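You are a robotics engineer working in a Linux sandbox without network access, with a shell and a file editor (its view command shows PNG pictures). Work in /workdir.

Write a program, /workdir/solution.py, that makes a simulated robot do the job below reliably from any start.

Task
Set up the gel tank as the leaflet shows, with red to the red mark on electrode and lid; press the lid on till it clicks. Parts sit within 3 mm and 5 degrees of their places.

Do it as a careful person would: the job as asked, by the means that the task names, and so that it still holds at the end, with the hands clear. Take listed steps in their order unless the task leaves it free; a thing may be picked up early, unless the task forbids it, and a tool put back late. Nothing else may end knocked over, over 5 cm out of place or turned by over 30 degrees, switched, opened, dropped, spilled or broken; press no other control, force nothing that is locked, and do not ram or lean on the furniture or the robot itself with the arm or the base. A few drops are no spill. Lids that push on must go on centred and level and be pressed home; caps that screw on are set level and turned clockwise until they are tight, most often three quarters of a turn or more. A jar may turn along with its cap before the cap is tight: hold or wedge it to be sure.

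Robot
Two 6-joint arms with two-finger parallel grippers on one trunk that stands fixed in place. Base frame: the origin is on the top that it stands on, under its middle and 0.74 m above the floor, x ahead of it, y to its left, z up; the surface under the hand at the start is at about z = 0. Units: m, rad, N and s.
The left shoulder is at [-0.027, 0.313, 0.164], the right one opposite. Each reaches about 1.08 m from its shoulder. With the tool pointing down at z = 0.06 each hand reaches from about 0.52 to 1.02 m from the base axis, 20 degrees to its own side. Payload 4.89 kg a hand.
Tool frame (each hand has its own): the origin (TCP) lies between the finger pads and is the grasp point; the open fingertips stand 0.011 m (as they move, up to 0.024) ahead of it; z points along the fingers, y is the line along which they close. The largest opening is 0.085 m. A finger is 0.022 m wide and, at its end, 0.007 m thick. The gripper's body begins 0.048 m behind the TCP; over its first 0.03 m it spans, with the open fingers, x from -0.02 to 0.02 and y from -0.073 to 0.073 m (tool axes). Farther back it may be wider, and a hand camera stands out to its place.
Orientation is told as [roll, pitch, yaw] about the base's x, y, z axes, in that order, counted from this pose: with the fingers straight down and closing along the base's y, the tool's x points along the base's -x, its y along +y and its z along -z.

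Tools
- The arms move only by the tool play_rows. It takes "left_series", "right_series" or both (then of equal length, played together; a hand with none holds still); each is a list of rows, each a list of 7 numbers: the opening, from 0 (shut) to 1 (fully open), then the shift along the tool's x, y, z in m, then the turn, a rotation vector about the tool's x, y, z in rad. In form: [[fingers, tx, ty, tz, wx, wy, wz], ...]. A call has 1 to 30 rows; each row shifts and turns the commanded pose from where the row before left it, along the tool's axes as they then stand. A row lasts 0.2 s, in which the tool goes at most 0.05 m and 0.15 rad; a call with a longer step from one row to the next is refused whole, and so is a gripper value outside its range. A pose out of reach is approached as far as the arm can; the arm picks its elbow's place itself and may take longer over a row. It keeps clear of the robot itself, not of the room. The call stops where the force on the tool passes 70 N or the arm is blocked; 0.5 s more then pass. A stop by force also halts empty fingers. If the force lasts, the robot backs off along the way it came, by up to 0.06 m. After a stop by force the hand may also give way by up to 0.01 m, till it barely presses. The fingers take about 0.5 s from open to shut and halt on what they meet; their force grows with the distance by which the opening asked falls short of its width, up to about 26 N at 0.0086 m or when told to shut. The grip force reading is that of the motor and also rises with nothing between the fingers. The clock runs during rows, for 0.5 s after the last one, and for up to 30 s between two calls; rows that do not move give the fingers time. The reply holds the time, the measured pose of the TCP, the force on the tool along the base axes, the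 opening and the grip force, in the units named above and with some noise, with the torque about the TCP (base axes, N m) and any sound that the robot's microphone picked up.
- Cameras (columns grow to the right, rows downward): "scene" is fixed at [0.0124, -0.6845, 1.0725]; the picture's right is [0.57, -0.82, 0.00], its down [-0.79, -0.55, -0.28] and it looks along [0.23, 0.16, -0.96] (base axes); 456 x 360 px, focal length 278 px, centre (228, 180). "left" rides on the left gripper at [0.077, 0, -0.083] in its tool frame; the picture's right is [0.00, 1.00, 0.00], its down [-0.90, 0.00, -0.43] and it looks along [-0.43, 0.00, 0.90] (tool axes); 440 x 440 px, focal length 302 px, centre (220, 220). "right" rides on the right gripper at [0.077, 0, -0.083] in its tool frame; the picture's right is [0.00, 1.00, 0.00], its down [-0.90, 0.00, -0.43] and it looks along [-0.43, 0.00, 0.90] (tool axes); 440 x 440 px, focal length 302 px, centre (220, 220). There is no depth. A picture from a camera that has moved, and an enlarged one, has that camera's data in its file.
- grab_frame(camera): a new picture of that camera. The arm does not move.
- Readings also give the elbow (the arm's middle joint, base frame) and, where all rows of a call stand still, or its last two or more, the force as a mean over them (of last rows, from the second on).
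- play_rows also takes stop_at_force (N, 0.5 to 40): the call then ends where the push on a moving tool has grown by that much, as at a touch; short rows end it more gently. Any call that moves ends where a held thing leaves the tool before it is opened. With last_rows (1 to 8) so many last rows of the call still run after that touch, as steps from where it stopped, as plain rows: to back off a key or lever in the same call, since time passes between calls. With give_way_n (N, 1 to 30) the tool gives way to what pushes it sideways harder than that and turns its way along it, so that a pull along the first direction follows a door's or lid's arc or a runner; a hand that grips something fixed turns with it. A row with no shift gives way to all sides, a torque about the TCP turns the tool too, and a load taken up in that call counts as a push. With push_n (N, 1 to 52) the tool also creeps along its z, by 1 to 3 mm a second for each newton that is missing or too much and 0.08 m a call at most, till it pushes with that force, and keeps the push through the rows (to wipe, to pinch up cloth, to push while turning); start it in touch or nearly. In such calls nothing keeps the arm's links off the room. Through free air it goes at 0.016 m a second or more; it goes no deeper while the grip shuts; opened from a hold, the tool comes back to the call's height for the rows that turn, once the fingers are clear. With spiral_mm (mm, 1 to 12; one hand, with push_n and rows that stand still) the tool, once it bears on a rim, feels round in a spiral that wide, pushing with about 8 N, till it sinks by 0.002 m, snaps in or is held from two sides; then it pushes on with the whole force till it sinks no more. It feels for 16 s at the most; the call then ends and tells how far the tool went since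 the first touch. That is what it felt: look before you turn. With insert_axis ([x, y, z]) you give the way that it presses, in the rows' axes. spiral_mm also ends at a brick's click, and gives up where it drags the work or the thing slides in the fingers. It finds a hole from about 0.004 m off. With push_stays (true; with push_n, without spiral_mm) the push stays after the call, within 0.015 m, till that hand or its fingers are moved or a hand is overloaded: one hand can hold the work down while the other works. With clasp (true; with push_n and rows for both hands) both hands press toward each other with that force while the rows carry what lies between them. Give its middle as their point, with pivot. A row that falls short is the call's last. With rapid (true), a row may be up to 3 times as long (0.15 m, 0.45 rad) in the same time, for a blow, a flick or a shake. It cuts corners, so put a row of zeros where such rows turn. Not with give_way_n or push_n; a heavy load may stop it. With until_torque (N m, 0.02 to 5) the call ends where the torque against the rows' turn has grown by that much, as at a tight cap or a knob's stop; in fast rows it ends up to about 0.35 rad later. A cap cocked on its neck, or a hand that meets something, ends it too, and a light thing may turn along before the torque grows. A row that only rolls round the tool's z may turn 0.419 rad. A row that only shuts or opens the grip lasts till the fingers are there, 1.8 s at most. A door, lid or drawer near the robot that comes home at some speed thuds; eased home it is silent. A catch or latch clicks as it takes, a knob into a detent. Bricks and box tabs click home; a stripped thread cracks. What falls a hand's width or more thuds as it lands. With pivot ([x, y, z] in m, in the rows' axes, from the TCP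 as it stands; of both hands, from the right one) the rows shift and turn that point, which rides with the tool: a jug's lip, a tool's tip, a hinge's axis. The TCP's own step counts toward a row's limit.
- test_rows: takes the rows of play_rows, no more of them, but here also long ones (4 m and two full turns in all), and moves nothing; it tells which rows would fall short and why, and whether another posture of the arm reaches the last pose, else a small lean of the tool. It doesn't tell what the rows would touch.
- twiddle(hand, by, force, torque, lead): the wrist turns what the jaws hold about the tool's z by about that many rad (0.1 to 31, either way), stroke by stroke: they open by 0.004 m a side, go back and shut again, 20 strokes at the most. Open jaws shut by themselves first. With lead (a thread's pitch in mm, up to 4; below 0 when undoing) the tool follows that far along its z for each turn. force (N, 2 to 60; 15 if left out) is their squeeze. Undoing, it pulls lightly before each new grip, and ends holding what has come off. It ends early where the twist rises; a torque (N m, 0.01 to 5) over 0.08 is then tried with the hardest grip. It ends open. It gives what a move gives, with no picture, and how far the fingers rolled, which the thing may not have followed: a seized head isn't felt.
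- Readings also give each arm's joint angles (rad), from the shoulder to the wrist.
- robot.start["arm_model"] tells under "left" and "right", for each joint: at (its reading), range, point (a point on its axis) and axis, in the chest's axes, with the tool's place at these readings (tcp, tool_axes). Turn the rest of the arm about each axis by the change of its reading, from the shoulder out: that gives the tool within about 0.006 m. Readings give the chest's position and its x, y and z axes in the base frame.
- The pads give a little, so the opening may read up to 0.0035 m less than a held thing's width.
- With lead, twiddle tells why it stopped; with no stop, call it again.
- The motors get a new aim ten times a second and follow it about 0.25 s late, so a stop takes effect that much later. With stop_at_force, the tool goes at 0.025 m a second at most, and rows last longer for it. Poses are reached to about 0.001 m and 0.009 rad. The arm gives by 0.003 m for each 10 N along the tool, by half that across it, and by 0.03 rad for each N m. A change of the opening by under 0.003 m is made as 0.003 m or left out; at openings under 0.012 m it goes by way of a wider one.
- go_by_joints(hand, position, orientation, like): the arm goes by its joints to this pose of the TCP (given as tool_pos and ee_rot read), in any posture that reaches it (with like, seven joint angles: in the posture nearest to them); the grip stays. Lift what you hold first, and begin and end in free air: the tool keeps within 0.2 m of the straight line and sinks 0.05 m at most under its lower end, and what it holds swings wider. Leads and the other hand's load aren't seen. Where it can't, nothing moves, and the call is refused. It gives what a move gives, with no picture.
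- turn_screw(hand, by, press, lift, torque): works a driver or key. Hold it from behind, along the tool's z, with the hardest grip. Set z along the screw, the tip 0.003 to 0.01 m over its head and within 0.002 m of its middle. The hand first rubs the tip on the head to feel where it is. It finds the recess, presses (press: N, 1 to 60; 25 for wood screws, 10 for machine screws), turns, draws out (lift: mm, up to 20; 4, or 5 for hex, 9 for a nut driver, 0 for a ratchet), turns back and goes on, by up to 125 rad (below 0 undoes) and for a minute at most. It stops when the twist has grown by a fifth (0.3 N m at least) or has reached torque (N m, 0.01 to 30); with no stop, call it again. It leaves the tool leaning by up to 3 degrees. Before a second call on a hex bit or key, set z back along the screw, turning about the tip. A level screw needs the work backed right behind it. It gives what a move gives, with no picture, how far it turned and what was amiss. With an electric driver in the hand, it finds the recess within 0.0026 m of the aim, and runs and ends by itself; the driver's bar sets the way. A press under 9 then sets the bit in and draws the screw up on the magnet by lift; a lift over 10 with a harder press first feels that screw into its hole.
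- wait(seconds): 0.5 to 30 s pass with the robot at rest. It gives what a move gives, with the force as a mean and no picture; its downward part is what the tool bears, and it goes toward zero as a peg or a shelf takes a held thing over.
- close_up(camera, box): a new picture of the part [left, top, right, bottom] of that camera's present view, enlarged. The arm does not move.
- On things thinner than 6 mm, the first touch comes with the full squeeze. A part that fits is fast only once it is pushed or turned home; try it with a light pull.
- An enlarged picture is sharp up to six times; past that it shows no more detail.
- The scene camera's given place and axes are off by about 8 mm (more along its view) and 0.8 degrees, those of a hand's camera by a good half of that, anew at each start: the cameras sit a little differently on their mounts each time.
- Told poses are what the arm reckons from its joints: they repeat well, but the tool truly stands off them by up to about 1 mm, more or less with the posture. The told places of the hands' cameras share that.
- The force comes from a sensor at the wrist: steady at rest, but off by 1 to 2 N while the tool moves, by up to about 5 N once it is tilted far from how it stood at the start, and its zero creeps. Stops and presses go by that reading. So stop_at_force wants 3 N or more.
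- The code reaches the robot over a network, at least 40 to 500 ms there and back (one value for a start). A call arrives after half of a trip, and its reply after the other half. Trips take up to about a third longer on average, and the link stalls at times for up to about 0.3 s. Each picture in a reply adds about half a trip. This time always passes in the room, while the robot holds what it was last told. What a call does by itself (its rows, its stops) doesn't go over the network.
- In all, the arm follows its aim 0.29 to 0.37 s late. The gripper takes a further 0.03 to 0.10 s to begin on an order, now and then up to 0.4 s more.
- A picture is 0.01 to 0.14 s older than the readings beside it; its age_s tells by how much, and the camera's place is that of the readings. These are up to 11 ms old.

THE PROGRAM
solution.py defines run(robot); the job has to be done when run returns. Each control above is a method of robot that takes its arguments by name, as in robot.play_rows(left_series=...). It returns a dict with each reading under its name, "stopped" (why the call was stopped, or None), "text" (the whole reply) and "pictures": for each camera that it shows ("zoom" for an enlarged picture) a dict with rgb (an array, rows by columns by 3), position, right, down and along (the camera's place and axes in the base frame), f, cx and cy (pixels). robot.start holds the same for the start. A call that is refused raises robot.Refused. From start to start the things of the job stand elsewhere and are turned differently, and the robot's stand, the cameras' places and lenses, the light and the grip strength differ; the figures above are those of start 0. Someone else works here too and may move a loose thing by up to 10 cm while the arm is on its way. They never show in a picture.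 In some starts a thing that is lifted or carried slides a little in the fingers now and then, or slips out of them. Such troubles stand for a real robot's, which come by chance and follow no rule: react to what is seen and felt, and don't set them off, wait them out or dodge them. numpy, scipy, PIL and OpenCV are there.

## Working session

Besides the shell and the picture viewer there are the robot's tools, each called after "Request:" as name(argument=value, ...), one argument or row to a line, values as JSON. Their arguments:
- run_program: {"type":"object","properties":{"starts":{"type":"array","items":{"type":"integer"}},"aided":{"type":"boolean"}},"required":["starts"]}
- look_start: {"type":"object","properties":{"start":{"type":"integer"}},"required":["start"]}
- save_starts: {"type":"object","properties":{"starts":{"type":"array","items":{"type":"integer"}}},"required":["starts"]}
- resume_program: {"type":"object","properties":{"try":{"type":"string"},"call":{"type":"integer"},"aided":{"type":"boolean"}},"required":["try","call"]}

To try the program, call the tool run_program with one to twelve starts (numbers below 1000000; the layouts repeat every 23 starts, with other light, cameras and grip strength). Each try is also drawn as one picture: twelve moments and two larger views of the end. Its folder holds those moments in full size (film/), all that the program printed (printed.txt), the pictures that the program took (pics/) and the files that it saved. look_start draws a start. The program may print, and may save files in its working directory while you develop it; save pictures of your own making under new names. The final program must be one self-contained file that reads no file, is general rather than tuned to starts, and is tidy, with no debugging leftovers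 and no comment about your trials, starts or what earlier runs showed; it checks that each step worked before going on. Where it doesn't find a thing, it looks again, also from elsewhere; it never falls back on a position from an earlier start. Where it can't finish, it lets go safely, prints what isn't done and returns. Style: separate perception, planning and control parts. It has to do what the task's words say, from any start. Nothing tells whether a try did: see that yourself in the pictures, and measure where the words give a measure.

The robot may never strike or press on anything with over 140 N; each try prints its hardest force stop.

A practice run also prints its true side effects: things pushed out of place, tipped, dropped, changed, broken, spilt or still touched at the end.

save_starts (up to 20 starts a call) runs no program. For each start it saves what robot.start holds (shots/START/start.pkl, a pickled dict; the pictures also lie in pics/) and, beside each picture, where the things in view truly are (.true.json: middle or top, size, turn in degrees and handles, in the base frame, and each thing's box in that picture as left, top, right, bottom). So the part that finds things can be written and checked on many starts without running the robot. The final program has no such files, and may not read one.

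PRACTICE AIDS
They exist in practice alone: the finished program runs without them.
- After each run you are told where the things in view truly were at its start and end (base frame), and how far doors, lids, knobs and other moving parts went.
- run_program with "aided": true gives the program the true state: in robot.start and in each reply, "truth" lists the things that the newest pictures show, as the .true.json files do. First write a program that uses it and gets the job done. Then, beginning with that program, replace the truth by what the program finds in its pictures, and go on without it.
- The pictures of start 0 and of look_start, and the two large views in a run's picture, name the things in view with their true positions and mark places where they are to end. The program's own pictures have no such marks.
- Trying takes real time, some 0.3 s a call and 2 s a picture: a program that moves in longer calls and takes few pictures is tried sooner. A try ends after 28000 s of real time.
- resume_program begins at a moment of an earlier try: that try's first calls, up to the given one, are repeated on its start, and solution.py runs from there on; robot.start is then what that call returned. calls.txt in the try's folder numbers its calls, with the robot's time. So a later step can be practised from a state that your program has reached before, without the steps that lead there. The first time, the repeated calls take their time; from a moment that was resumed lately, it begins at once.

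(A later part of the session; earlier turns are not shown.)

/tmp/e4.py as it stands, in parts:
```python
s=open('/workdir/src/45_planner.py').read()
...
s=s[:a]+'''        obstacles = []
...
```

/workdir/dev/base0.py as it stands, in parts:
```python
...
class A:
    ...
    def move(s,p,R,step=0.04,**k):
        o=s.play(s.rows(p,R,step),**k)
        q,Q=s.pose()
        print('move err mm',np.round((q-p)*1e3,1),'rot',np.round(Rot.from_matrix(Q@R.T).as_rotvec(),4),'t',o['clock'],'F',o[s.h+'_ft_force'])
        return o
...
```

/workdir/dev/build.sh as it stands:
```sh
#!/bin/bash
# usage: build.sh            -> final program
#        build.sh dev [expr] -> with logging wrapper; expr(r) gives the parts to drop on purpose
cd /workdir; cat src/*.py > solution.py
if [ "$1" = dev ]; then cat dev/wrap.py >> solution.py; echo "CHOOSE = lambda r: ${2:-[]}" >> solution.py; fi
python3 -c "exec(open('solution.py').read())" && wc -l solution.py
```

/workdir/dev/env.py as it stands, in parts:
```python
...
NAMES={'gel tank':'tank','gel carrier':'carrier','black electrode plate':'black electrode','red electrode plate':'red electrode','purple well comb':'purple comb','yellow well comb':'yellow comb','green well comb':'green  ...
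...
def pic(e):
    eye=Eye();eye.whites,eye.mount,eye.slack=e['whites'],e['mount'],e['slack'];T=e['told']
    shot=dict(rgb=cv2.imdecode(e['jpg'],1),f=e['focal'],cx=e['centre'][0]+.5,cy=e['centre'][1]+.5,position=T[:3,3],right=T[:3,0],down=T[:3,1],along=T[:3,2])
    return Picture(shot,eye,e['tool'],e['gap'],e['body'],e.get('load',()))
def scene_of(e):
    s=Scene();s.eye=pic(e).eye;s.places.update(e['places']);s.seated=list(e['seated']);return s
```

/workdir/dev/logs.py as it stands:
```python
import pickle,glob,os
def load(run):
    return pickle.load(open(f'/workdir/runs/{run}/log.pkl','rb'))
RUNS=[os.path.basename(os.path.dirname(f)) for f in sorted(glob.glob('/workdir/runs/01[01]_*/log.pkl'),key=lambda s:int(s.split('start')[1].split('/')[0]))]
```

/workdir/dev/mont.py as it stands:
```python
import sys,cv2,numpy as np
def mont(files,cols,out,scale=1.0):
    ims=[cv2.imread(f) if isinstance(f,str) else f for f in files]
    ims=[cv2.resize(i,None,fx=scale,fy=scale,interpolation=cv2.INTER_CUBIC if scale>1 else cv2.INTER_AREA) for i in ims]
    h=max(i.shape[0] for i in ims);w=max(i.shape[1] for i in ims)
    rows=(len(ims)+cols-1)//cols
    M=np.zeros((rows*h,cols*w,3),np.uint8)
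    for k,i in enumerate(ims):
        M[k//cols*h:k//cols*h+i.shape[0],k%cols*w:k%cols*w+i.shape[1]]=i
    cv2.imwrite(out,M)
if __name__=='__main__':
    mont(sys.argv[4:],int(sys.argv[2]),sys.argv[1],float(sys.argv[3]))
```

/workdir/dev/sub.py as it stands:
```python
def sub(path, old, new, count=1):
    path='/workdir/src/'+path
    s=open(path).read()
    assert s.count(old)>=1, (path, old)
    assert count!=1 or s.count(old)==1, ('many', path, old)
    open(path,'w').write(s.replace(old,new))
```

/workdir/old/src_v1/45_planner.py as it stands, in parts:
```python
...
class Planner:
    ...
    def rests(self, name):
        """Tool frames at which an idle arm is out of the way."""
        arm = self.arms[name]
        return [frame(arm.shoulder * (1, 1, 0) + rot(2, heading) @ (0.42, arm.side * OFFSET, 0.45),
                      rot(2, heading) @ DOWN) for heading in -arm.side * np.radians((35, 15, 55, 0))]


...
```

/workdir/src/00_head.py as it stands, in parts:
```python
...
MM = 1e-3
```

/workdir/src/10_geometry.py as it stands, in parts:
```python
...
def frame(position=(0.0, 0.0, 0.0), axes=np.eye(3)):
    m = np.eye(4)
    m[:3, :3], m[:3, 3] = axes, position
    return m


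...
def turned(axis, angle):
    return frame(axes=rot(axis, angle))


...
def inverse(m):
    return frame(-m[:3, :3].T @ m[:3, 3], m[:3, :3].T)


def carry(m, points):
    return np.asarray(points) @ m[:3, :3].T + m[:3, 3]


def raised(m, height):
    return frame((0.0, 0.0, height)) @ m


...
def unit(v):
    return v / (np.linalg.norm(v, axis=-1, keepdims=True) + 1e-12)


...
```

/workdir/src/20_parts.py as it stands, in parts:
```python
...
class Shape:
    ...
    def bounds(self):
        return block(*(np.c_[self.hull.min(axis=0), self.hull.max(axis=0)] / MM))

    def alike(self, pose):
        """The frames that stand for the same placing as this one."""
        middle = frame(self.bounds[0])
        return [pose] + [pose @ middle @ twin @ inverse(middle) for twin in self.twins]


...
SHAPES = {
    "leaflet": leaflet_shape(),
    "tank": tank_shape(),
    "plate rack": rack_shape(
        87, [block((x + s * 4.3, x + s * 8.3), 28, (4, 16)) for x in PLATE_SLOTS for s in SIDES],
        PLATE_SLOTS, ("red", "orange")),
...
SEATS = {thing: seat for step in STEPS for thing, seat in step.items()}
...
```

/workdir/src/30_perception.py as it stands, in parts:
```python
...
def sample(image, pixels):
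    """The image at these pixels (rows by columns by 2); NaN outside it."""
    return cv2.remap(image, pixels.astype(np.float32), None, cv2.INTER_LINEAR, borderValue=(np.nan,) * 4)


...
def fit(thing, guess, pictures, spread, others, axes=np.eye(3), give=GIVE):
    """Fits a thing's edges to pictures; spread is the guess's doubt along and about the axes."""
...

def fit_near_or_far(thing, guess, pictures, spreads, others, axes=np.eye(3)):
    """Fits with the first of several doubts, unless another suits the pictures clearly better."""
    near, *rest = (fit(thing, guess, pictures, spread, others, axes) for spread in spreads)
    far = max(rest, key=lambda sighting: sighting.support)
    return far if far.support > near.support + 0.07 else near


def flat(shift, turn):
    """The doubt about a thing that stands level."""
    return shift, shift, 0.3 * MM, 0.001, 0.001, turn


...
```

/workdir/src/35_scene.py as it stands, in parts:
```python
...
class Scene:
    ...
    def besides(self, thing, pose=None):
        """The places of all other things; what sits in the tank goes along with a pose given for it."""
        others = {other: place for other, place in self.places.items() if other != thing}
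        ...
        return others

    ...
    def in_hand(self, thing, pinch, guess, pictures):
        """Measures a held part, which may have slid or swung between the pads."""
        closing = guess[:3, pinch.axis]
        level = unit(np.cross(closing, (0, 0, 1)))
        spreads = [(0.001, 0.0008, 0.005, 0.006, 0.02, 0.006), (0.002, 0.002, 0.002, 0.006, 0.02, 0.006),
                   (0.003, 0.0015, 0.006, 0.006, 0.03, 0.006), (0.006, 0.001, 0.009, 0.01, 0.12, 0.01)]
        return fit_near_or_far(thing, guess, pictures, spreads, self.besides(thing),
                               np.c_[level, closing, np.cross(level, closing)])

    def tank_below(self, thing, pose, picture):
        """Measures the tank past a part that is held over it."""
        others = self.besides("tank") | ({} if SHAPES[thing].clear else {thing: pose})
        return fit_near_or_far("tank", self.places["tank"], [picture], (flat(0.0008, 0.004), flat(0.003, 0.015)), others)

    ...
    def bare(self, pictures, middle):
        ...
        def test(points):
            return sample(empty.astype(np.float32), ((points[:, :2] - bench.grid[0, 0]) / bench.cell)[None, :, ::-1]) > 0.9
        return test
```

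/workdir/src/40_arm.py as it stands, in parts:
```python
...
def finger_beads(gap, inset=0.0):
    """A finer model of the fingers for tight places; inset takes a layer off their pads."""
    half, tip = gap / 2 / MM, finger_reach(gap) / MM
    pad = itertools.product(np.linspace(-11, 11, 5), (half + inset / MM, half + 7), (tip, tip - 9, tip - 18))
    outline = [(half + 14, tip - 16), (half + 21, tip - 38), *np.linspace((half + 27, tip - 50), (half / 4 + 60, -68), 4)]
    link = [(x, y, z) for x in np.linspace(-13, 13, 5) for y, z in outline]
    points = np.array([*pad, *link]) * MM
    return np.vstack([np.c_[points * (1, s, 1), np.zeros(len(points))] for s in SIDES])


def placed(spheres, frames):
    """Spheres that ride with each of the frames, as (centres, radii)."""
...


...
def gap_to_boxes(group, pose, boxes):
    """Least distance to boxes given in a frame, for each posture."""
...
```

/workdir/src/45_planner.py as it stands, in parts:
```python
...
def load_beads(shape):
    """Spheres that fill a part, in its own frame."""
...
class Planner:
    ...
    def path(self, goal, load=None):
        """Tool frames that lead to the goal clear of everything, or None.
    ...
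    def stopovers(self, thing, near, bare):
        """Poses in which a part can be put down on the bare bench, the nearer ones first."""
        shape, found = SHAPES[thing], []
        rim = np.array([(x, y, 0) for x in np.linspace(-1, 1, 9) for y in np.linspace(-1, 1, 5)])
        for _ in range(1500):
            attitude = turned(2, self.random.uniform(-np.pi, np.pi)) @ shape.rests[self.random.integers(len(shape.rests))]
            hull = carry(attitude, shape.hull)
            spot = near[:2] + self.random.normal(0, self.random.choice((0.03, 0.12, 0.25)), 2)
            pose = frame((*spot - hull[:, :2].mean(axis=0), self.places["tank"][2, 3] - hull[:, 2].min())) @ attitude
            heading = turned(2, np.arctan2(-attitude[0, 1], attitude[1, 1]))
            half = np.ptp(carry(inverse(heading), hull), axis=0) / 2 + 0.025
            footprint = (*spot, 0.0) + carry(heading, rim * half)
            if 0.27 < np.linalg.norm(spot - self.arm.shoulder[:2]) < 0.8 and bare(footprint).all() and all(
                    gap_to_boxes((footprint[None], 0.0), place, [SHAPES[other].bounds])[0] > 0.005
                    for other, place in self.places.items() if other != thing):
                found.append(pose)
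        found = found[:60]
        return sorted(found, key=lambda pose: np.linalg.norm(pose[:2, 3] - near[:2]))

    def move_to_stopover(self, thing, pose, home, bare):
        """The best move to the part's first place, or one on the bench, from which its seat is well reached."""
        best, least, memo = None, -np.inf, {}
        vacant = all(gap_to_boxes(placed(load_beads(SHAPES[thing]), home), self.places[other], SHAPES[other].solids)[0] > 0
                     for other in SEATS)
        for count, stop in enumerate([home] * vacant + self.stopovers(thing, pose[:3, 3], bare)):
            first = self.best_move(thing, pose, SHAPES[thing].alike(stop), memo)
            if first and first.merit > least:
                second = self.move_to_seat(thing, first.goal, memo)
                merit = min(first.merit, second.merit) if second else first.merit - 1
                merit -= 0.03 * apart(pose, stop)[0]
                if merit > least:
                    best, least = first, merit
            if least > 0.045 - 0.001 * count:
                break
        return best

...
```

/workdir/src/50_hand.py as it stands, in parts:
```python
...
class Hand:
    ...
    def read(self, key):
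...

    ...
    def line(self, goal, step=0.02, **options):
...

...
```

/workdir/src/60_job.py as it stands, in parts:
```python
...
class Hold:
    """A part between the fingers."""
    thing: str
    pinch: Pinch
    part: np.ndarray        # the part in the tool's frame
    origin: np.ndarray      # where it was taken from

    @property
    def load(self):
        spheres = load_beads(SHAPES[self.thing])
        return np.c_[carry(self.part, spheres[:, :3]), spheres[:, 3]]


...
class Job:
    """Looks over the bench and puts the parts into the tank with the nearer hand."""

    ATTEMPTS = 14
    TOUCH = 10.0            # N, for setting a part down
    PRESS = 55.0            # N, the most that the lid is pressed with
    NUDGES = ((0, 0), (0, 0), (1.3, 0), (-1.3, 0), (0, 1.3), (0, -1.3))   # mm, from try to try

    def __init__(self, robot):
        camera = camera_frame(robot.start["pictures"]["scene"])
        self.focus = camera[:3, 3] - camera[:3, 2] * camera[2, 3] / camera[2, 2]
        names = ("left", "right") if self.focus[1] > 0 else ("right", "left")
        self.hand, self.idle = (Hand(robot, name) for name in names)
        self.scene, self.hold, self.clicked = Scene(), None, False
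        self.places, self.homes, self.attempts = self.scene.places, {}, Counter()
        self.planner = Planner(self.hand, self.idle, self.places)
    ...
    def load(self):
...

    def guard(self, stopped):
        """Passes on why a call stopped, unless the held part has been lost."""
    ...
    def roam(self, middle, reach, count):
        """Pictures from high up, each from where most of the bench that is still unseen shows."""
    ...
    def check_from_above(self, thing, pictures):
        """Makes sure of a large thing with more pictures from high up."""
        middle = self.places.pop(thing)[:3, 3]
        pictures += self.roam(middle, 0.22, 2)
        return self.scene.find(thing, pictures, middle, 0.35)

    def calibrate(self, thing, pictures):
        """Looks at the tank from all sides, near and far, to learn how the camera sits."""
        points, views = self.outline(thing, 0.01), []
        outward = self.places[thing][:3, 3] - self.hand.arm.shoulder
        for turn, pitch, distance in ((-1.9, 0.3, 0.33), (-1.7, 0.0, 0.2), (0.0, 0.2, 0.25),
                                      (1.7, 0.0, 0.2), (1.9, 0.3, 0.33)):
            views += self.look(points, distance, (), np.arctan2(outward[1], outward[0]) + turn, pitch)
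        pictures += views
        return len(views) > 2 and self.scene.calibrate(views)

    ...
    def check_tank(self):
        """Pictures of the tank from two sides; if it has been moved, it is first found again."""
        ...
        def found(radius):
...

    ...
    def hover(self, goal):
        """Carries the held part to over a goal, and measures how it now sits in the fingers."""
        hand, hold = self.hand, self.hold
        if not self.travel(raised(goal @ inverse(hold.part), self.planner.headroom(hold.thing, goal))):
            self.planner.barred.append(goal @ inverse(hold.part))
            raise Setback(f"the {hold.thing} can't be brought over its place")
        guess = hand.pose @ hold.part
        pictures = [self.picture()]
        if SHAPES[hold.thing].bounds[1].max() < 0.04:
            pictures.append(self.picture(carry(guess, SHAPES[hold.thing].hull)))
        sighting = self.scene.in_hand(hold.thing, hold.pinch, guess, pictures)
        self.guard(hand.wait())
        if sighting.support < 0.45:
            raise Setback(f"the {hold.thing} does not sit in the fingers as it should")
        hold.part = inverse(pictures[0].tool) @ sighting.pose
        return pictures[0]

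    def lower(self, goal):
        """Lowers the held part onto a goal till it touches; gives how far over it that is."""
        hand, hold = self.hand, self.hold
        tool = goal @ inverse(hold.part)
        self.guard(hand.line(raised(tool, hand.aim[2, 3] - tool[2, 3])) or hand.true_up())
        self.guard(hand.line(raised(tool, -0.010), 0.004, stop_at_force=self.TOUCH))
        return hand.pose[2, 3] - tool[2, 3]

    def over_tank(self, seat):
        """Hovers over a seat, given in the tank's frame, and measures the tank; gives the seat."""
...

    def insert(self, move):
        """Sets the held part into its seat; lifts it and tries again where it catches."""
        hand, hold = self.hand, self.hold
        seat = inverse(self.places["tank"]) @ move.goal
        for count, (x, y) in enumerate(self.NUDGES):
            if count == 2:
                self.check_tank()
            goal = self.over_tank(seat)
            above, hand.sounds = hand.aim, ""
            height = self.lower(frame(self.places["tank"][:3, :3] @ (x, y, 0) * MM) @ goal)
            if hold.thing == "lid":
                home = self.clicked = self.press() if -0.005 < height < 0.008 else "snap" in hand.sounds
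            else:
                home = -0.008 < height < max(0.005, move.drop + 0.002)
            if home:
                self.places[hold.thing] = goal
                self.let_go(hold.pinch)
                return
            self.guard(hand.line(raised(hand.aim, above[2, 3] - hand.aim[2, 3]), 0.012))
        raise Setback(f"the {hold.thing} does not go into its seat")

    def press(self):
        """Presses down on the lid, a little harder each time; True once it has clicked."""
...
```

```bash
cd /workdir; export OMP_NUM_THREADS=1 OPENBLAS_NUM_THREADS=1; cat > dev/t31.py <<'E'
UPTO=60;exec(open('/workdir/dev/env.py').read())
C=pickle.load(open('/workdir/dev/held2.pkl','rb'));out={}
V=[(0.001, 0.0008, 0.005, 0.006, 0.02, 0.006), (0.002, 0.002, 0.002, 0.006, 0.02, 0.006),(0.003, 0.0015, 0.006, 0.006, 0.03, 0.006), (0.006, 0.001, 0.009, 0.01, 0.12, 0.01),
   (0.002,0.0012,0.005,0.006,0.02,0.006),(0.002,0.0012,0.001,0.006,0.01,0.006),(0.002,0.0012,0.005,0.006,0.005,0.006),(0.0015,0.0012,0.003,0.004,0.01,0.004),(0.003,0.0012,0.0007,0.004,0.004,0.004)]
for n,i,E,h in C:
    e=E[0];th=e['hold'][0];sh=SHAPES[th];kind=th.split()[-1]
    if kind not in sys.argv[1:]: continue
    P=[pic(x) for x in E];s=scene_of(e);guess=e['tool']@e['hold'][1]
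    ax=np.abs(e['hold'][1][1,:3]).argmax()
    if ax!=0: continue
    mid=sh.bounds[0];c=[t for t in e['truth'] if NAMES.get(t['name'],'gate' if 'gate' in t['name'] else '?') in th];tk=[t for t in e['truth'] if t['name']=='gel tank']
    if not c or not tk: continue
    true=np.array(min(c,key=lambda t:np.linalg.norm(t['centre']-carry(guess,mid)))['centre'])
    closing=guess[:3,0];level=unit(np.cross(closing,(0,0,1)));ax=np.c_[level,closing,np.cross(level,closing)]
    R=[fit(th,guess,P,v,s.besides(th),ax) for v in V];t=s.tank_below(th,max(R,key=lambda r:r.support).pose,P[0])
    y=unit(e['tool'][:3,1]*(1,1,0));x=np.cross(y,(0,0,-1));A=np.array([x,y,(0,0,1)])*1e3
    te=carry(t.pose,(0,0,.024))-tk[0]['centre']
    out.setdefault(kind,[]).append([np.r_[A@(carry(p,mid)-true-te),sp,h] for p,sp in [(r.pose,r.support) for r in R]+[(guess,0)]])
pickle.dump(out,open('/tmp/t31_%s.pkl'%sys.argv[1],'wb'))
E
python3 dev/t31.py comb & python3 dev/t31.py gate electrode; wait; cat > dev/t32.py <<'E'
import pickle,numpy as np
np.set_printoptions(precision=2,suppress=True,linewidth=200)
out={**pickle.load(open('/tmp/t31_comb.pkl','rb')),**pickle.load(open('/tmp/t31_gate.pkl','rb'))}
for k,v in out.items():
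    v=np.array(v);still=np.abs(v[:,-1,2])<2.2;print(k)
    for j in range(v.shape[1]-1):
        rest=[1,2,3];far=np.array(rest)[v[:,rest,3].argmax(1)];n=np.arange(len(v))
        c=np.where((v[n,far,3]>v[:,j,3]+.07)[:,None],v[n,far],v[:,j])
        print(j,'alone still',v[still,j,:3].mean(0),v[still,j,:3].std(0),'sup %.2f'%v[still,j,3].mean(),'| combined still',c[still,:3].mean(0),c[still,:3].std(0),'slid rms',np.sqrt((c[~still,:3]**2).mean(0)))
E
python3 dev/t32.py
```

```text
comb
0 alone still [0.31 0.14 0.02] [0.76 0.52 0.72] sup 0.81 | combined still [0.31 0.14 0.02] [0.74 0.52 0.69] slid rms [1.39 0.45 2.41]
1 alone still [ 0.19  0.14 -0.09] [0.64 0.52 0.5 ] sup 0.80 | combined still [ 0.19  0.13 -0.08] [0.65 0.52 0.51] slid rms [1.38 0.51 3.24]
2 alone still [ 0.22  0.14 -0.05] [0.66 0.52 0.65] sup 0.81 | combined still [ 0.2   0.13 -0.07] [0.63 0.52 0.62] slid rms [1.28 0.47 2.24]
3 alone still [ 0.21  0.13 -0.04] [0.75 0.53 0.69] sup 0.82 | combined still [ 0.18  0.13 -0.09] [0.71 0.53 0.63] slid rms [0.83 0.49 1.39]
4 alone still [ 0.22  0.14 -0.06] [0.67 0.52 0.63] sup 0.81 | combined still [ 0.21  0.14 -0.08] [0.65 0.52 0.59] slid rms [1.43 0.47 2.54]
5 alone still [ 0.12  0.14 -0.2 ] [0.67 0.52 0.51] sup 0.80 | combined still [ 0.12  0.14 -0.2 ] [0.67 0.52 0.52] slid rms [1.43 0.51 3.38]
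6 alone still [ 0.17  0.14 -0.12] [0.68 0.52 0.65] sup 0.80 | combined still [ 0.18  0.13 -0.11] [0.65 0.52 0.62] slid rms [1.3  0.46 2.48]
7 alone still [ 0.2   0.14 -0.08] [0.68 0.51 0.6 ] sup 0.80 | combined still [ 0.2   0.14 -0.07] [0.65 0.51 0.56] slid rms [1.3  0.46 3.05]
8 alone still [ 0.08  0.14 -0.25] [0.69 0.52 0.57] sup 0.80 | combined still [ 0.1   0.14 -0.21] [0.69 0.52 0.58] slid rms [1.77 0.5  3.43]
electrode
0 alone still [ 0.04 -0.    0.33] [0.75 0.4  0.72] sup 0.75 | combined still [0.02 0.01 0.32] [0.75 0.41 0.72] slid rms [0.78 0.42 0.74]
1 alone still [-0.01  0.01  0.22] [0.73 0.41 0.5 ] sup 0.75 | combined still [-0.02  0.01  0.22] [0.73 0.42 0.49] slid rms [0.99 0.42 2.44]
2 alone still [0.01 0.   0.33] [0.76 0.41 0.75] sup 0.75 | combined still [0.01 0.01 0.33] [0.76 0.42 0.75] slid rms [0.75 0.41 0.61]
3 alone still [ 0.09 -0.01  0.58] [1.   0.44 1.54] sup 0.75 | combined still [0.03 0.01 0.42] [0.77 0.42 0.9 ] slid rms [0.74 0.39 0.59]
4 alone still [0.01 0.   0.28] [0.74 0.41 0.6 ] sup 0.75 | combined still [-0.    0.01  0.27] [0.74 0.41 0.6 ] slid rms [0.76 0.41 0.64]
5 alone still [-0.06  0.01  0.11] [0.74 0.41 0.43] sup 0.75 | combined still [-0.06  0.01  0.12] [0.74 0.41 0.42] slid rms [1.33 0.41 2.72]
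6 alone still [-0.03  0.    0.22] [0.73 0.41 0.6 ] sup 0.75 | combined still [-0.03  0.01  0.22] [0.73 0.41 0.6 ] slid rms [0.85 0.41 0.66]
7 alone still [-0.01 -0.01  0.23] [0.74 0.41 0.58] sup 0.74 | combined still [-0.02  0.    0.22] [0.73 0.41 0.58] slid rms [0.84 0.42 0.75]
8 alone still [-0.09 -0.    0.05] [0.75 0.41 0.46] sup 0.74 | combined still [-0.08  0.    0.07] [0.74 0.41 0.45] slid rms [1.3  0.42 2.74]
gate
0 alone still [-0.14  0.08  0.32] [0.67 0.44 0.59] sup 0.87 | combined still [-0.12  0.08  0.35] [0.67 0.44 0.63] slid rms [0.5  0.38 0.51]
1 alone still [-0.21  0.09  0.21] [0.63 0.43 0.46] sup 0.86 | combined still [-0.18  0.09  0.28] [0.65 0.43 0.58] slid rms [0.56 0.37 1.01]
2 alone still [-0.11  0.09  0.41] [0.77 0.43 0.92] sup 0.86 | combined still [-0.13  0.09  0.36] [0.71 0.43 0.83] slid rms [0.56 0.37 0.39]
3 alone still [-0.17  0.08  0.34] [0.68 0.44 0.73] sup 0.87 | combined still [-0.19  0.08  0.31] [0.64 0.43 0.65] slid rms [0.56 0.38 0.4 ]
4 alone still [-0.18  0.09  0.28] [0.67 0.43 0.59] sup 0.86 | combined still [-0.15  0.09  0.32] [0.68 0.43 0.66] slid rms [0.56 0.35 0.42]
5 alone still [-0.22  0.09  0.13] [0.64 0.43 0.43] sup 0.86 | combined still [-0.19  0.08  0.2 ] [0.65 0.43 0.53] slid rms [0.48 0.38 1.57]
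6 alone still [-0.12  0.09  0.3 ] [0.69 0.43 0.65] sup 0.86 | combined still [-0.12  0.09  0.32] [0.68 0.43 0.68] slid rms [0.57 0.35 0.42]
7 alone still [-0.17  0.09  0.24] [0.63 0.43 0.48] sup 0.86 | combined still [-0.14  0.08  0.31] [0.64 0.43 0.59] slid rms [0.54 0.39 0.49]
8 alone still [-0.21  0.09  0.08] [0.68 0.43 0.48] sup 0.85 | combined still [-0.21  0.09  0.12] [0.68 0.43 0.54] slid rms [0.51 0.39 1.62]
```

```bash
cd /workdir; cat >> dev/t32.py <<'E'
print()
for k,v in out.items():
    v=np.array(v);still=np.abs(v[:,-1,2])<2.2;n=np.arange(len(v))
    for j,rest in ((4,[1,2,3]),(4,[1,3]),(7,[2,3]),(1,[2,3]),(1,[4,3])):
      for lim in (2,3):
        far=np.array(rest)[v[:,rest,3].argmax(1)];moved=np.abs(v[:,j,2]-v[:,-1,2])>lim
        c=np.where((v[n,far,3]>v[:,j,3]+np.where(moved,-.02,.07))[:,None],v[n,far],v[:,j])
        print(k,j,rest,lim,'still',c[still,:3].mean(0),c[still,:3].std(0),'slid rms',np.sqrt((c[~still,:3]**2).mean(0)))
v=np.array(out['comb'])
for r in v[np.abs(v[:,-1,2])>=2.2]: print(r[-1,[0,2,4]],*[r[j,[0,2,3]] for j in (4,1,2,3)])
E
python3 dev/t32.py | tail -42
```

```text
comb 4 [1, 2, 3] 2 still [ 0.21  0.14 -0.06] [0.64 0.52 0.52] slid rms [1.3  0.49 2.39]
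comb 4 [1, 2, 3] 3 still [ 0.21  0.14 -0.05] [0.65 0.52 0.55] slid rms [1.31 0.49 2.39]
comb 4 [1, 3] 2 still [ 0.21  0.14 -0.06] [0.64 0.52 0.52] slid rms [1.29 0.49 2.4 ]
comb 4 [1, 3] 3 still [ 0.21  0.14 -0.05] [0.65 0.52 0.55] slid rms [1.31 0.49 2.39]
comb 7 [2, 3] 2 still [ 0.21  0.14 -0.04] [0.67 0.51 0.57] slid rms [1.21 0.49 2.9 ]
comb 7 [2, 3] 3 still [ 0.21  0.14 -0.05] [0.67 0.51 0.58] slid rms [1.21 0.49 2.9 ]
comb 1 [2, 3] 2 still [ 0.19  0.13 -0.08] [0.65 0.52 0.51] slid rms [1.31 0.51 3.11]
comb 1 [2, 3] 3 still [ 0.19  0.13 -0.08] [0.65 0.52 0.51] slid rms [1.37 0.51 3.24]
comb 1 [4, 3] 2 still [ 0.19  0.13 -0.08] [0.65 0.52 0.51] slid rms [1.35 0.51 3.11]
comb 1 [4, 3] 3 still [ 0.19  0.13 -0.08] [0.65 0.52 0.51] slid rms [1.4  0.51 3.24]
electrode 4 [1, 2, 3] 2 still [-0.    0.01  0.27] [0.74 0.41 0.61] slid rms [0.76 0.39 0.71]
electrode 4 [1, 2, 3] 3 still [-0.    0.01  0.27] [0.74 0.41 0.61] slid rms [0.76 0.4  0.71]
electrode 4 [1, 3] 2 still [0.01 0.01 0.28] [0.74 0.41 0.61] slid rms [0.78 0.39 0.83]
electrode 4 [1, 3] 3 still [0.01 0.01 0.28] [0.74 0.41 0.61] slid rms [0.78 0.4  0.81]
electrode 7 [2, 3] 2 still [-0.02  0.    0.23] [0.74 0.41 0.6 ] slid rms [0.74 0.39 0.6 ]
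electrode 7 [2, 3] 3 still [-0.02  0.    0.23] [0.74 0.41 0.6 ] slid rms [0.74 0.39 0.6 ]
electrode 1 [2, 3] 2 still [-0.02  0.01  0.22] [0.73 0.42 0.49] slid rms [0.94 0.39 2.33]
electrode 1 [2, 3] 3 still [-0.02  0.01  0.22] [0.73 0.42 0.49] slid rms [0.94 0.4  2.36]
electrode 1 [4, 3] 2 still [-0.01  0.01  0.23] [0.73 0.42 0.49] slid rms [0.94 0.39 2.34]
electrode 1 [4, 3] 3 still [-0.01  0.01  0.23] [0.73 0.42 0.49] slid rms [0.94 0.4  2.36]
gate 4 [1, 2, 3] 2 still [-0.17  0.09  0.3 ] [0.64 0.43 0.59] slid rms [0.56 0.39 0.39]
gate 4 [1, 2, 3] 3 still [-0.17  0.09  0.3 ] [0.64 0.43 0.59] slid rms [0.56 0.38 0.4 ]
gate 4 [1, 3] 2 still [-0.17  0.09  0.3 ] [0.64 0.43 0.59] slid rms [0.56 0.38 0.4 ]
gate 4 [1, 3] 3 still [-0.17  0.09  0.3 ] [0.64 0.43 0.59] slid rms [0.55 0.38 0.4 ]
gate 7 [2, 3] 2 still [-0.14  0.08  0.31] [0.64 0.43 0.6 ] slid rms [0.56 0.39 0.39]
gate 7 [2, 3] 3 still [-0.14  0.08  0.31] [0.64 0.43 0.6 ] slid rms [0.55 0.38 0.39]
gate 1 [2, 3] 2 still [-0.18  0.09  0.28] [0.65 0.43 0.58] slid rms [0.56 0.39 0.39]
gate 1 [2, 3] 3 still [-0.18  0.09  0.28] [0.65 0.43 0.58] slid rms [0.51 0.36 1.01]
gate 1 [4, 3] 2 still [-0.18  0.09  0.28] [0.65 0.43 0.58] slid rms [0.56 0.38 0.4 ]
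gate 1 [4, 3] 3 still [-0.18  0.09  0.28] [0.65 0.43 0.58] slid rms [0.51 0.36 1.01]
[ 0.51  3.26 -0.2 ] [-0.02 -0.33  0.79] [0.41 0.37 0.78] [-0.13 -0.45  0.79] [-0.23 -0.53  0.84]
[-1.19  4.22 -0.7 ] [ 0.01 -0.81  0.92] [0.75 0.45 0.9 ] [ 0.02 -0.79  0.94] [-0.02 -0.85  0.92]
[0.08 6.83 3.1 ] [1.3 2.4 0.8] [1.44 6.2  0.73] [1.29 2.35 0.8 ] [0.66 1.53 0.86]
[-2.   -2.34  5.3 ] [-0.78 -0.14  0.64] [-1.08 -0.74  0.61] [-0.68  0.06  0.65] [-0.4   0.47  0.62]
[-2.99 -2.93 -3.9 ] [-2.47 -3.66  0.6 ] [-1.97 -2.13  0.61] [-2.13 -2.88  0.6 ] [-1.62 -2.83  0.58]
[-1.25  4.94  0.7 ] [-0.53 -0.04  0.86] [0.24 4.76 0.71] [-0.26  0.25  0.86] [0.01 0.52 0.87]
[-0.28  7.2  22.1 ] [1.01 2.54 0.74] [-0.48  6.78  0.69] [1.02 2.51 0.73] [0.89 2.2  0.75]
[1.1  4.66 0.2 ] [-0.22  0.32  0.72] [1.32 3.96 0.67] [-0.32  0.21  0.72] [0.13 0.67 0.77]
[-1.39  5.15 -0.7 ] [-1.01 -0.76  0.83] [-0.88  4.8   0.68] [-0.06  0.87  0.77] [-0.07  0.77  0.81]
[ 2.5   7.78 27.2 ] [3.28 6.17 0.64] [3.63 6.98 0.62] [3.16 5.59 0.63] [1.83 1.17 0.68]
[ 0.07  6.24 21.5 ] [0.9  2.39 0.92] [1.21 3.38 0.9 ] [2.83 6.14 0.76] [0.28 1.44 0.93]
```

```bash
cd /workdir; cat > dev/t33.py <<'E'
import pickle,numpy as np
np.set_printoptions(precision=2,suppress=True,linewidth=200)
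out={**pickle.load(open('/tmp/t31_comb.pkl','rb')),**pickle.load(open('/tmp/t31_gate.pkl','rb'))}
for k,v in out.items():
    v=np.array(v);still=np.abs(v[:,-1,2])<2.2;n=np.arange(len(v));j,rest=4,[1,2,3]
    for hc in (0,.015,.03,.045,.07):
        far=np.array(rest)[v[:,rest,3].argmax(1)]
        c=np.where((v[n,far,3]>v[:,j,3]+hc)[:,None],v[n,far],v[:,j])
        print(k,hc,'still',c[still,:3].mean(0),c[still,:3].std(0),'slid rms',np.sqrt((c[~still,:3]**2).mean(0)),'max',np.abs(c[:,:3]).max(0))
E
python3 dev/t33.py
```

```text
comb 0 still [ 0.17  0.13 -0.1 ] [0.7  0.53 0.61] slid rms [0.96 0.5  1.26] max [2.51 1.2  3.  ]
comb 0.015 still [ 0.17  0.13 -0.1 ] [0.7  0.52 0.6 ] slid rms [1.1  0.5  1.69] max [2.51 1.18 3.66]
comb 0.03 still [ 0.18  0.13 -0.08] [0.71 0.52 0.62] slid rms [1.12 0.5  1.69] max [2.51 1.18 3.66]
comb 0.045 still [ 0.18  0.13 -0.1 ] [0.71 0.52 0.66] slid rms [1.39 0.49 2.48] max [3.28 1.18 6.17]
comb 0.07 still [ 0.21  0.14 -0.08] [0.65 0.52 0.59] slid rms [1.43 0.47 2.54] max [3.28 1.18 6.17]
electrode 0 still [0.01 0.01 0.31] [0.74 0.42 0.68] slid rms [0.76 0.39 0.71] max [1.89 1.08 3.3 ]
electrode 0.015 still [-0.    0.01  0.29] [0.75 0.42 0.65] slid rms [0.74 0.39 0.63] max [1.89 1.09 3.19]
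electrode 0.03 still [-0.02  0.01  0.26] [0.75 0.42 0.59] slid rms [0.76 0.4  0.64] max [1.89 1.09 3.19]
electrode 0.045 still [-0.02  0.01  0.26] [0.75 0.41 0.59] slid rms [0.76 0.41 0.64] max [1.89 1.09 3.19]
electrode 0.07 still [-0.    0.01  0.27] [0.74 0.41 0.6 ] slid rms [0.76 0.41 0.64] max [1.89 1.09 3.19]
gate 0 still [-0.18  0.08  0.32] [0.65 0.43 0.67] slid rms [0.56 0.39 0.39] max [1.45 1.17 2.91]
gate 0.015 still [-0.15  0.09  0.34] [0.68 0.43 0.72] slid rms [0.55 0.39 0.42] max [2.3  1.17 3.71]
gate 0.03 still [-0.16  0.09  0.31] [0.68 0.43 0.66] slid rms [0.55 0.39 0.42] max [2.3  1.17 3.71]
gate 0.045 still [-0.15  0.09  0.32] [0.68 0.43 0.66] slid rms [0.55 0.39 0.42] max [2.3  1.17 3.71]
gate 0.07 still [-0.15  0.09  0.32] [0.68 0.43 0.66] slid rms [0.56 0.35 0.42] max [2.3  1.17 3.71]
```

```bash
cd /workdir; for f in runs/01[678]_start*/trace.txt runs/020*/trace.txt; do grep -B1 "> press" $f | grep height | sed 's/.*height//' | tr '\n' ' '; done; echo; grep -h "snap" runs/01[678]_start*/trace.txt runs/020*/trace.txt | sed 's/.*snap F \[\(.*\)\] gap.*/\1/' | awk '{printf "%s ", $NF}'; echo; grep -h -B3 "> press" runs/01[678]_start*/trace.txt runs/020*/trace.txt | grep -c snap
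```

```text
 0.8  1.5  2.4  1.5  1.5  1.1  0.4  1.7  -7.1  -9.4  1.1  1.8  1.7  1.5  1.3  1.9  1.1  0.3  0.1  1.3  1.3  1.6  1.9  1.4  0.1  1.3  0.7  1.8  0.8  1.1  1.7  1.0  1.4  2.0  1.5  1.6  1.4 
24.2 21.6 17.3 22.9 23.8 25.7 -1.9 14.2 25.3 16.3 25.6 24.6 25.6 25.6 24.2 -1.3 18.2 22.6 23.3 15.6 17.4 20.5 -1.7 23.3 16.4 20.4 -3. 21.9 16. 22.7 26.3 13.8 18.1 22. 16.3 
4
```

```bash
cd /workdir; cat > dev/e.py <<'E'
import sys; sys.path.insert(0,'/workdir/dev')
from sub import sub
sub('60_job.py','''    TOUCH = 10.0            # N, for setting a part down
''','''    TOUCH = 8.0             # N, for setting a part down
''')
sub('60_job.py','''    NUDGES = ((0, 0), (0, 0), (1.3, 0), (-1.3, 0), (0, 1.3), (0, -1.3))   # mm, from try to try
''','''    NUDGE = 1.2 * MM        # by which a part that has caught is shifted
''')
sub('60_job.py','raised(tool, -0.010), 0.004, stop_at_force=self.TOUCH','raised(tool, -0.010), 0.0025, stop_at_force=self.TOUCH')
sub('60_job.py','''    def insert(self, move):
        """Sets the held part into its seat; lifts it and tries again where it catches."""
        hand, hold = self.hand, self.hold
        seat = inverse(self.places["tank"]) @ move.goal
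        for count, (x, y) in enumerate(self.NUDGES):
            if count == 2:
                self.check_tank()
            goal = self.over_tank(seat)
            above, hand.sounds = hand.aim, ""
            height = self.lower(frame(self.places["tank"][:3, :3] @ (x, y, 0) * MM) @ goal)
''','''    def nudges(self, height):
        """Level shifts for a part that has caught: high up it does so with an edge, low down with a face."""
        closing = unit(self.hand.aim[:3, 1] * (1, 1, 0))
        ways = np.cross(closing, (0, 0, -1)), closing
        return [sign * self.NUDGE * way for way in (ways if height > 0.012 else ways[::-1]) for sign in (1, -1)]

    def insert(self, move):
        """Sets the held part into its seat; where it catches, tries round the spot at which it went deepest."""
        hand, hold = self.hand, self.hold
        seat = inverse(self.places["tank"]) @ move.goal
        shifts, least = [np.zeros(3)] * 2, np.inf
        for count, shift in enumerate(shifts):
            if count == 3:
                self.check_tank()
            goal = self.over_tank(seat)
            above, hand.sounds = hand.aim, ""
            height = self.lower(frame(shift) @ goal)
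''')
sub('60_job.py','''            self.guard(hand.line(raised(hand.aim, above[2, 3] - hand.aim[2, 3]), 0.012))
        raise''','''            self.guard(hand.line(raised(hand.aim, above[2, 3] - hand.aim[2, 3]), 0.012))
            if height < least - 0.005:
                shifts[max(count + 1, 2):], least = [shift + nudge for nudge in self.nudges(height)], height
        raise''')
sub('35_scene.py','''        spreads = [(0.001, 0.0008, 0.005, 0.006, 0.02, 0.006),''','''        spreads = [(0.002, 0.0012, 0.005, 0.006, 0.02, 0.006),''')
sub('35_scene.py','''                               np.c_[level, closing, np.cross(level, closing)])''','''                               np.c_[level, closing, np.cross(level, closing)], 0.025 if SHAPES[thing].small else 0.07)''')
sub('30_perception.py','''def fit_near_or_far(thing, guess, pictures, spreads, others, axes=np.eye(3)):
    """Fits with the first of several doubts, unless another suits the pictures clearly better."""''','''def fit_near_or_far(thing, guess, pictures, spreads, others, axes=np.eye(3), lead=0.07):
    """Fits with the first of several doubts, unless another suits the pictures better by the lead."""''')
sub('30_perception.py','near.support + 0.07 else near','near.support + lead else near')
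sub('20_parts.py','''    def alike(self, pose):''','''    @property
    def small(self):
        return self.bounds[1].max() < 0.04

    def alike(self, pose):''')
sub('60_job.py','if SHAPES[hold.thing].bounds[1].max() < 0.04:','if SHAPES[hold.thing].small:')
# long lines
sub('35_scene.py','''        return fit_near_or_far("tank", self.places["tank"], [picture], (flat(0.0008, 0.004), flat(0.003, 0.015)), others)''','''        spreads = flat(0.0008, 0.004), flat(0.003, 0.015)
        return fit_near_or_far("tank", self.places["tank"], [picture], spreads, others)''')
sub('35_scene.py','''            return sample(empty.astype(np.float32), ((points[:, :2] - bench.grid[0, 0]) / bench.cell)[None, :, ::-1]) > 0.9''','''            cells = (points[:, :2] - bench.grid[0, 0]) / bench.cell
            return sample(empty.astype(np.float32), cells[None, :, ::-1]) > 0.9''')
sub('40_arm.py','''    outline = [(half + 14, tip - 16), (half + 21, tip - 38), *np.linspace((half + 27, tip - 50), (half / 4 + 60, -68), 4)]''','''    outline = [(half + 14, tip - 16), (half + 21, tip - 38),
               *np.linspace((half + 27, tip - 50), (half / 4 + 60, -68), 4)]''')
sub('45_planner.py','''            attitude = turned(2, self.random.uniform(-np.pi, np.pi)) @ shape.rests[self.random.integers(len(shape.rests))]''','''            spin = turned(2, self.random.uniform(-np.pi, np.pi))
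            attitude = spin @ shape.rests[self.random.integers(len(shape.rests))]''')
sub('45_planner.py','''        found = found[:60]
        return sorted(found, key''','''        return sorted(found[:60], key''')
sub('45_planner.py','''        vacant = all(gap_to_boxes(placed(load_beads(SHAPES[thing]), home), self.places[other], SHAPES[other].solids)[0] > 0
                     for other in SEATS)''','''        spheres = placed(load_beads(SHAPES[thing]), home)
        vacant = all(gap_to_boxes(spheres, self.places[other], SHAPES[other].solids)[0] > 0 for other in SEATS)''')
sub('60_job.py','''        pictures += self.roam(middle, 0.22, 2)''','''        pictures.extend(self.roam(middle, 0.22, 2))''')
sub('60_job.py','''        pictures += views
''','''        pictures.extend(views)
''',2)
E
python3 dev/e.py; dev/build.sh; awk 'length>120 {print FILENAME": "FNR": "length}' src/*.py; grep -n "def insert" -A28 src/60_job.py
```

```text
2156 solution.py
322:    def insert(self, move):
323-        """Sets the held part into its seat; where it catches, tries round the spot at which it went deepest."""
324-        hand, hold = self.hand, self.hold
325-        seat = inverse(self.places["tank"]) @ move.goal
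326-        shifts, least = [np.zeros(3)] * 2, np.inf
327-        for count, shift in enumerate(shifts):
328-            if count == 3:
329-                self.check_tank()
330-            goal = self.over_tank(seat)
331-            above, hand.sounds = hand.aim, ""
332-            height = self.lower(frame(shift) @ goal)
333-            if hold.thing == "lid":
334-                home = self.clicked = self.press() if -0.005 < height < 0.008 else "snap" in hand.sounds
335-            else:
336-                home = -0.008 < height < max(0.005, move.drop + 0.002)
337-            if home:
338-                self.places[hold.thing] = goal
339-                self.let_go(hold.pinch)
340-                return
341-            self.guard(hand.line(raised(hand.aim, above[2, 3] - hand.aim[2, 3]), 0.012))
342-            if height < least - 0.005:
343-                shifts[max(count + 1, 2):], least = [shift + nudge for nudge in self.nudges(height)], height
344-        raise Setback(f"the {hold.thing} does not go into its seat")
345-
346-    def press(self):
347-        """Presses down on the lid, a little harder each time; True once it has clicked."""
348-        hand = self.hand
349-        for _ in range(30):
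350-            if "snap" in hand.sounds or hand.force[2] > self.PRESS or hand.line(raised(hand.aim, -0.0015)):
```

```bash
cd /workdir; cat > dev/e.py <<'E'
import sys; sys.path.insert(0,'/workdir/dev')
from sub import sub
sub('60_job.py','''        shifts, least = [np.zeros(3)] * 2, np.inf
        for count, shift in enumerate(shifts):
            if count == 3:
''','''        shifts, least, count = [np.zeros(3)], np.inf, 0
        while shifts:
            shift, count = shifts.pop(0), count + 1
            if count == 4:
''')
sub('60_job.py','''                shifts[max(count + 1, 2):], least = [shift + nudge for nudge in self.nudges(height)], height''','''                shifts, least = [shift] + [shift + nudge for nudge in self.nudges(height)], height''')
E
python3 dev/e.py; dev/build.sh dev
```

```text
2332 solution.py
```

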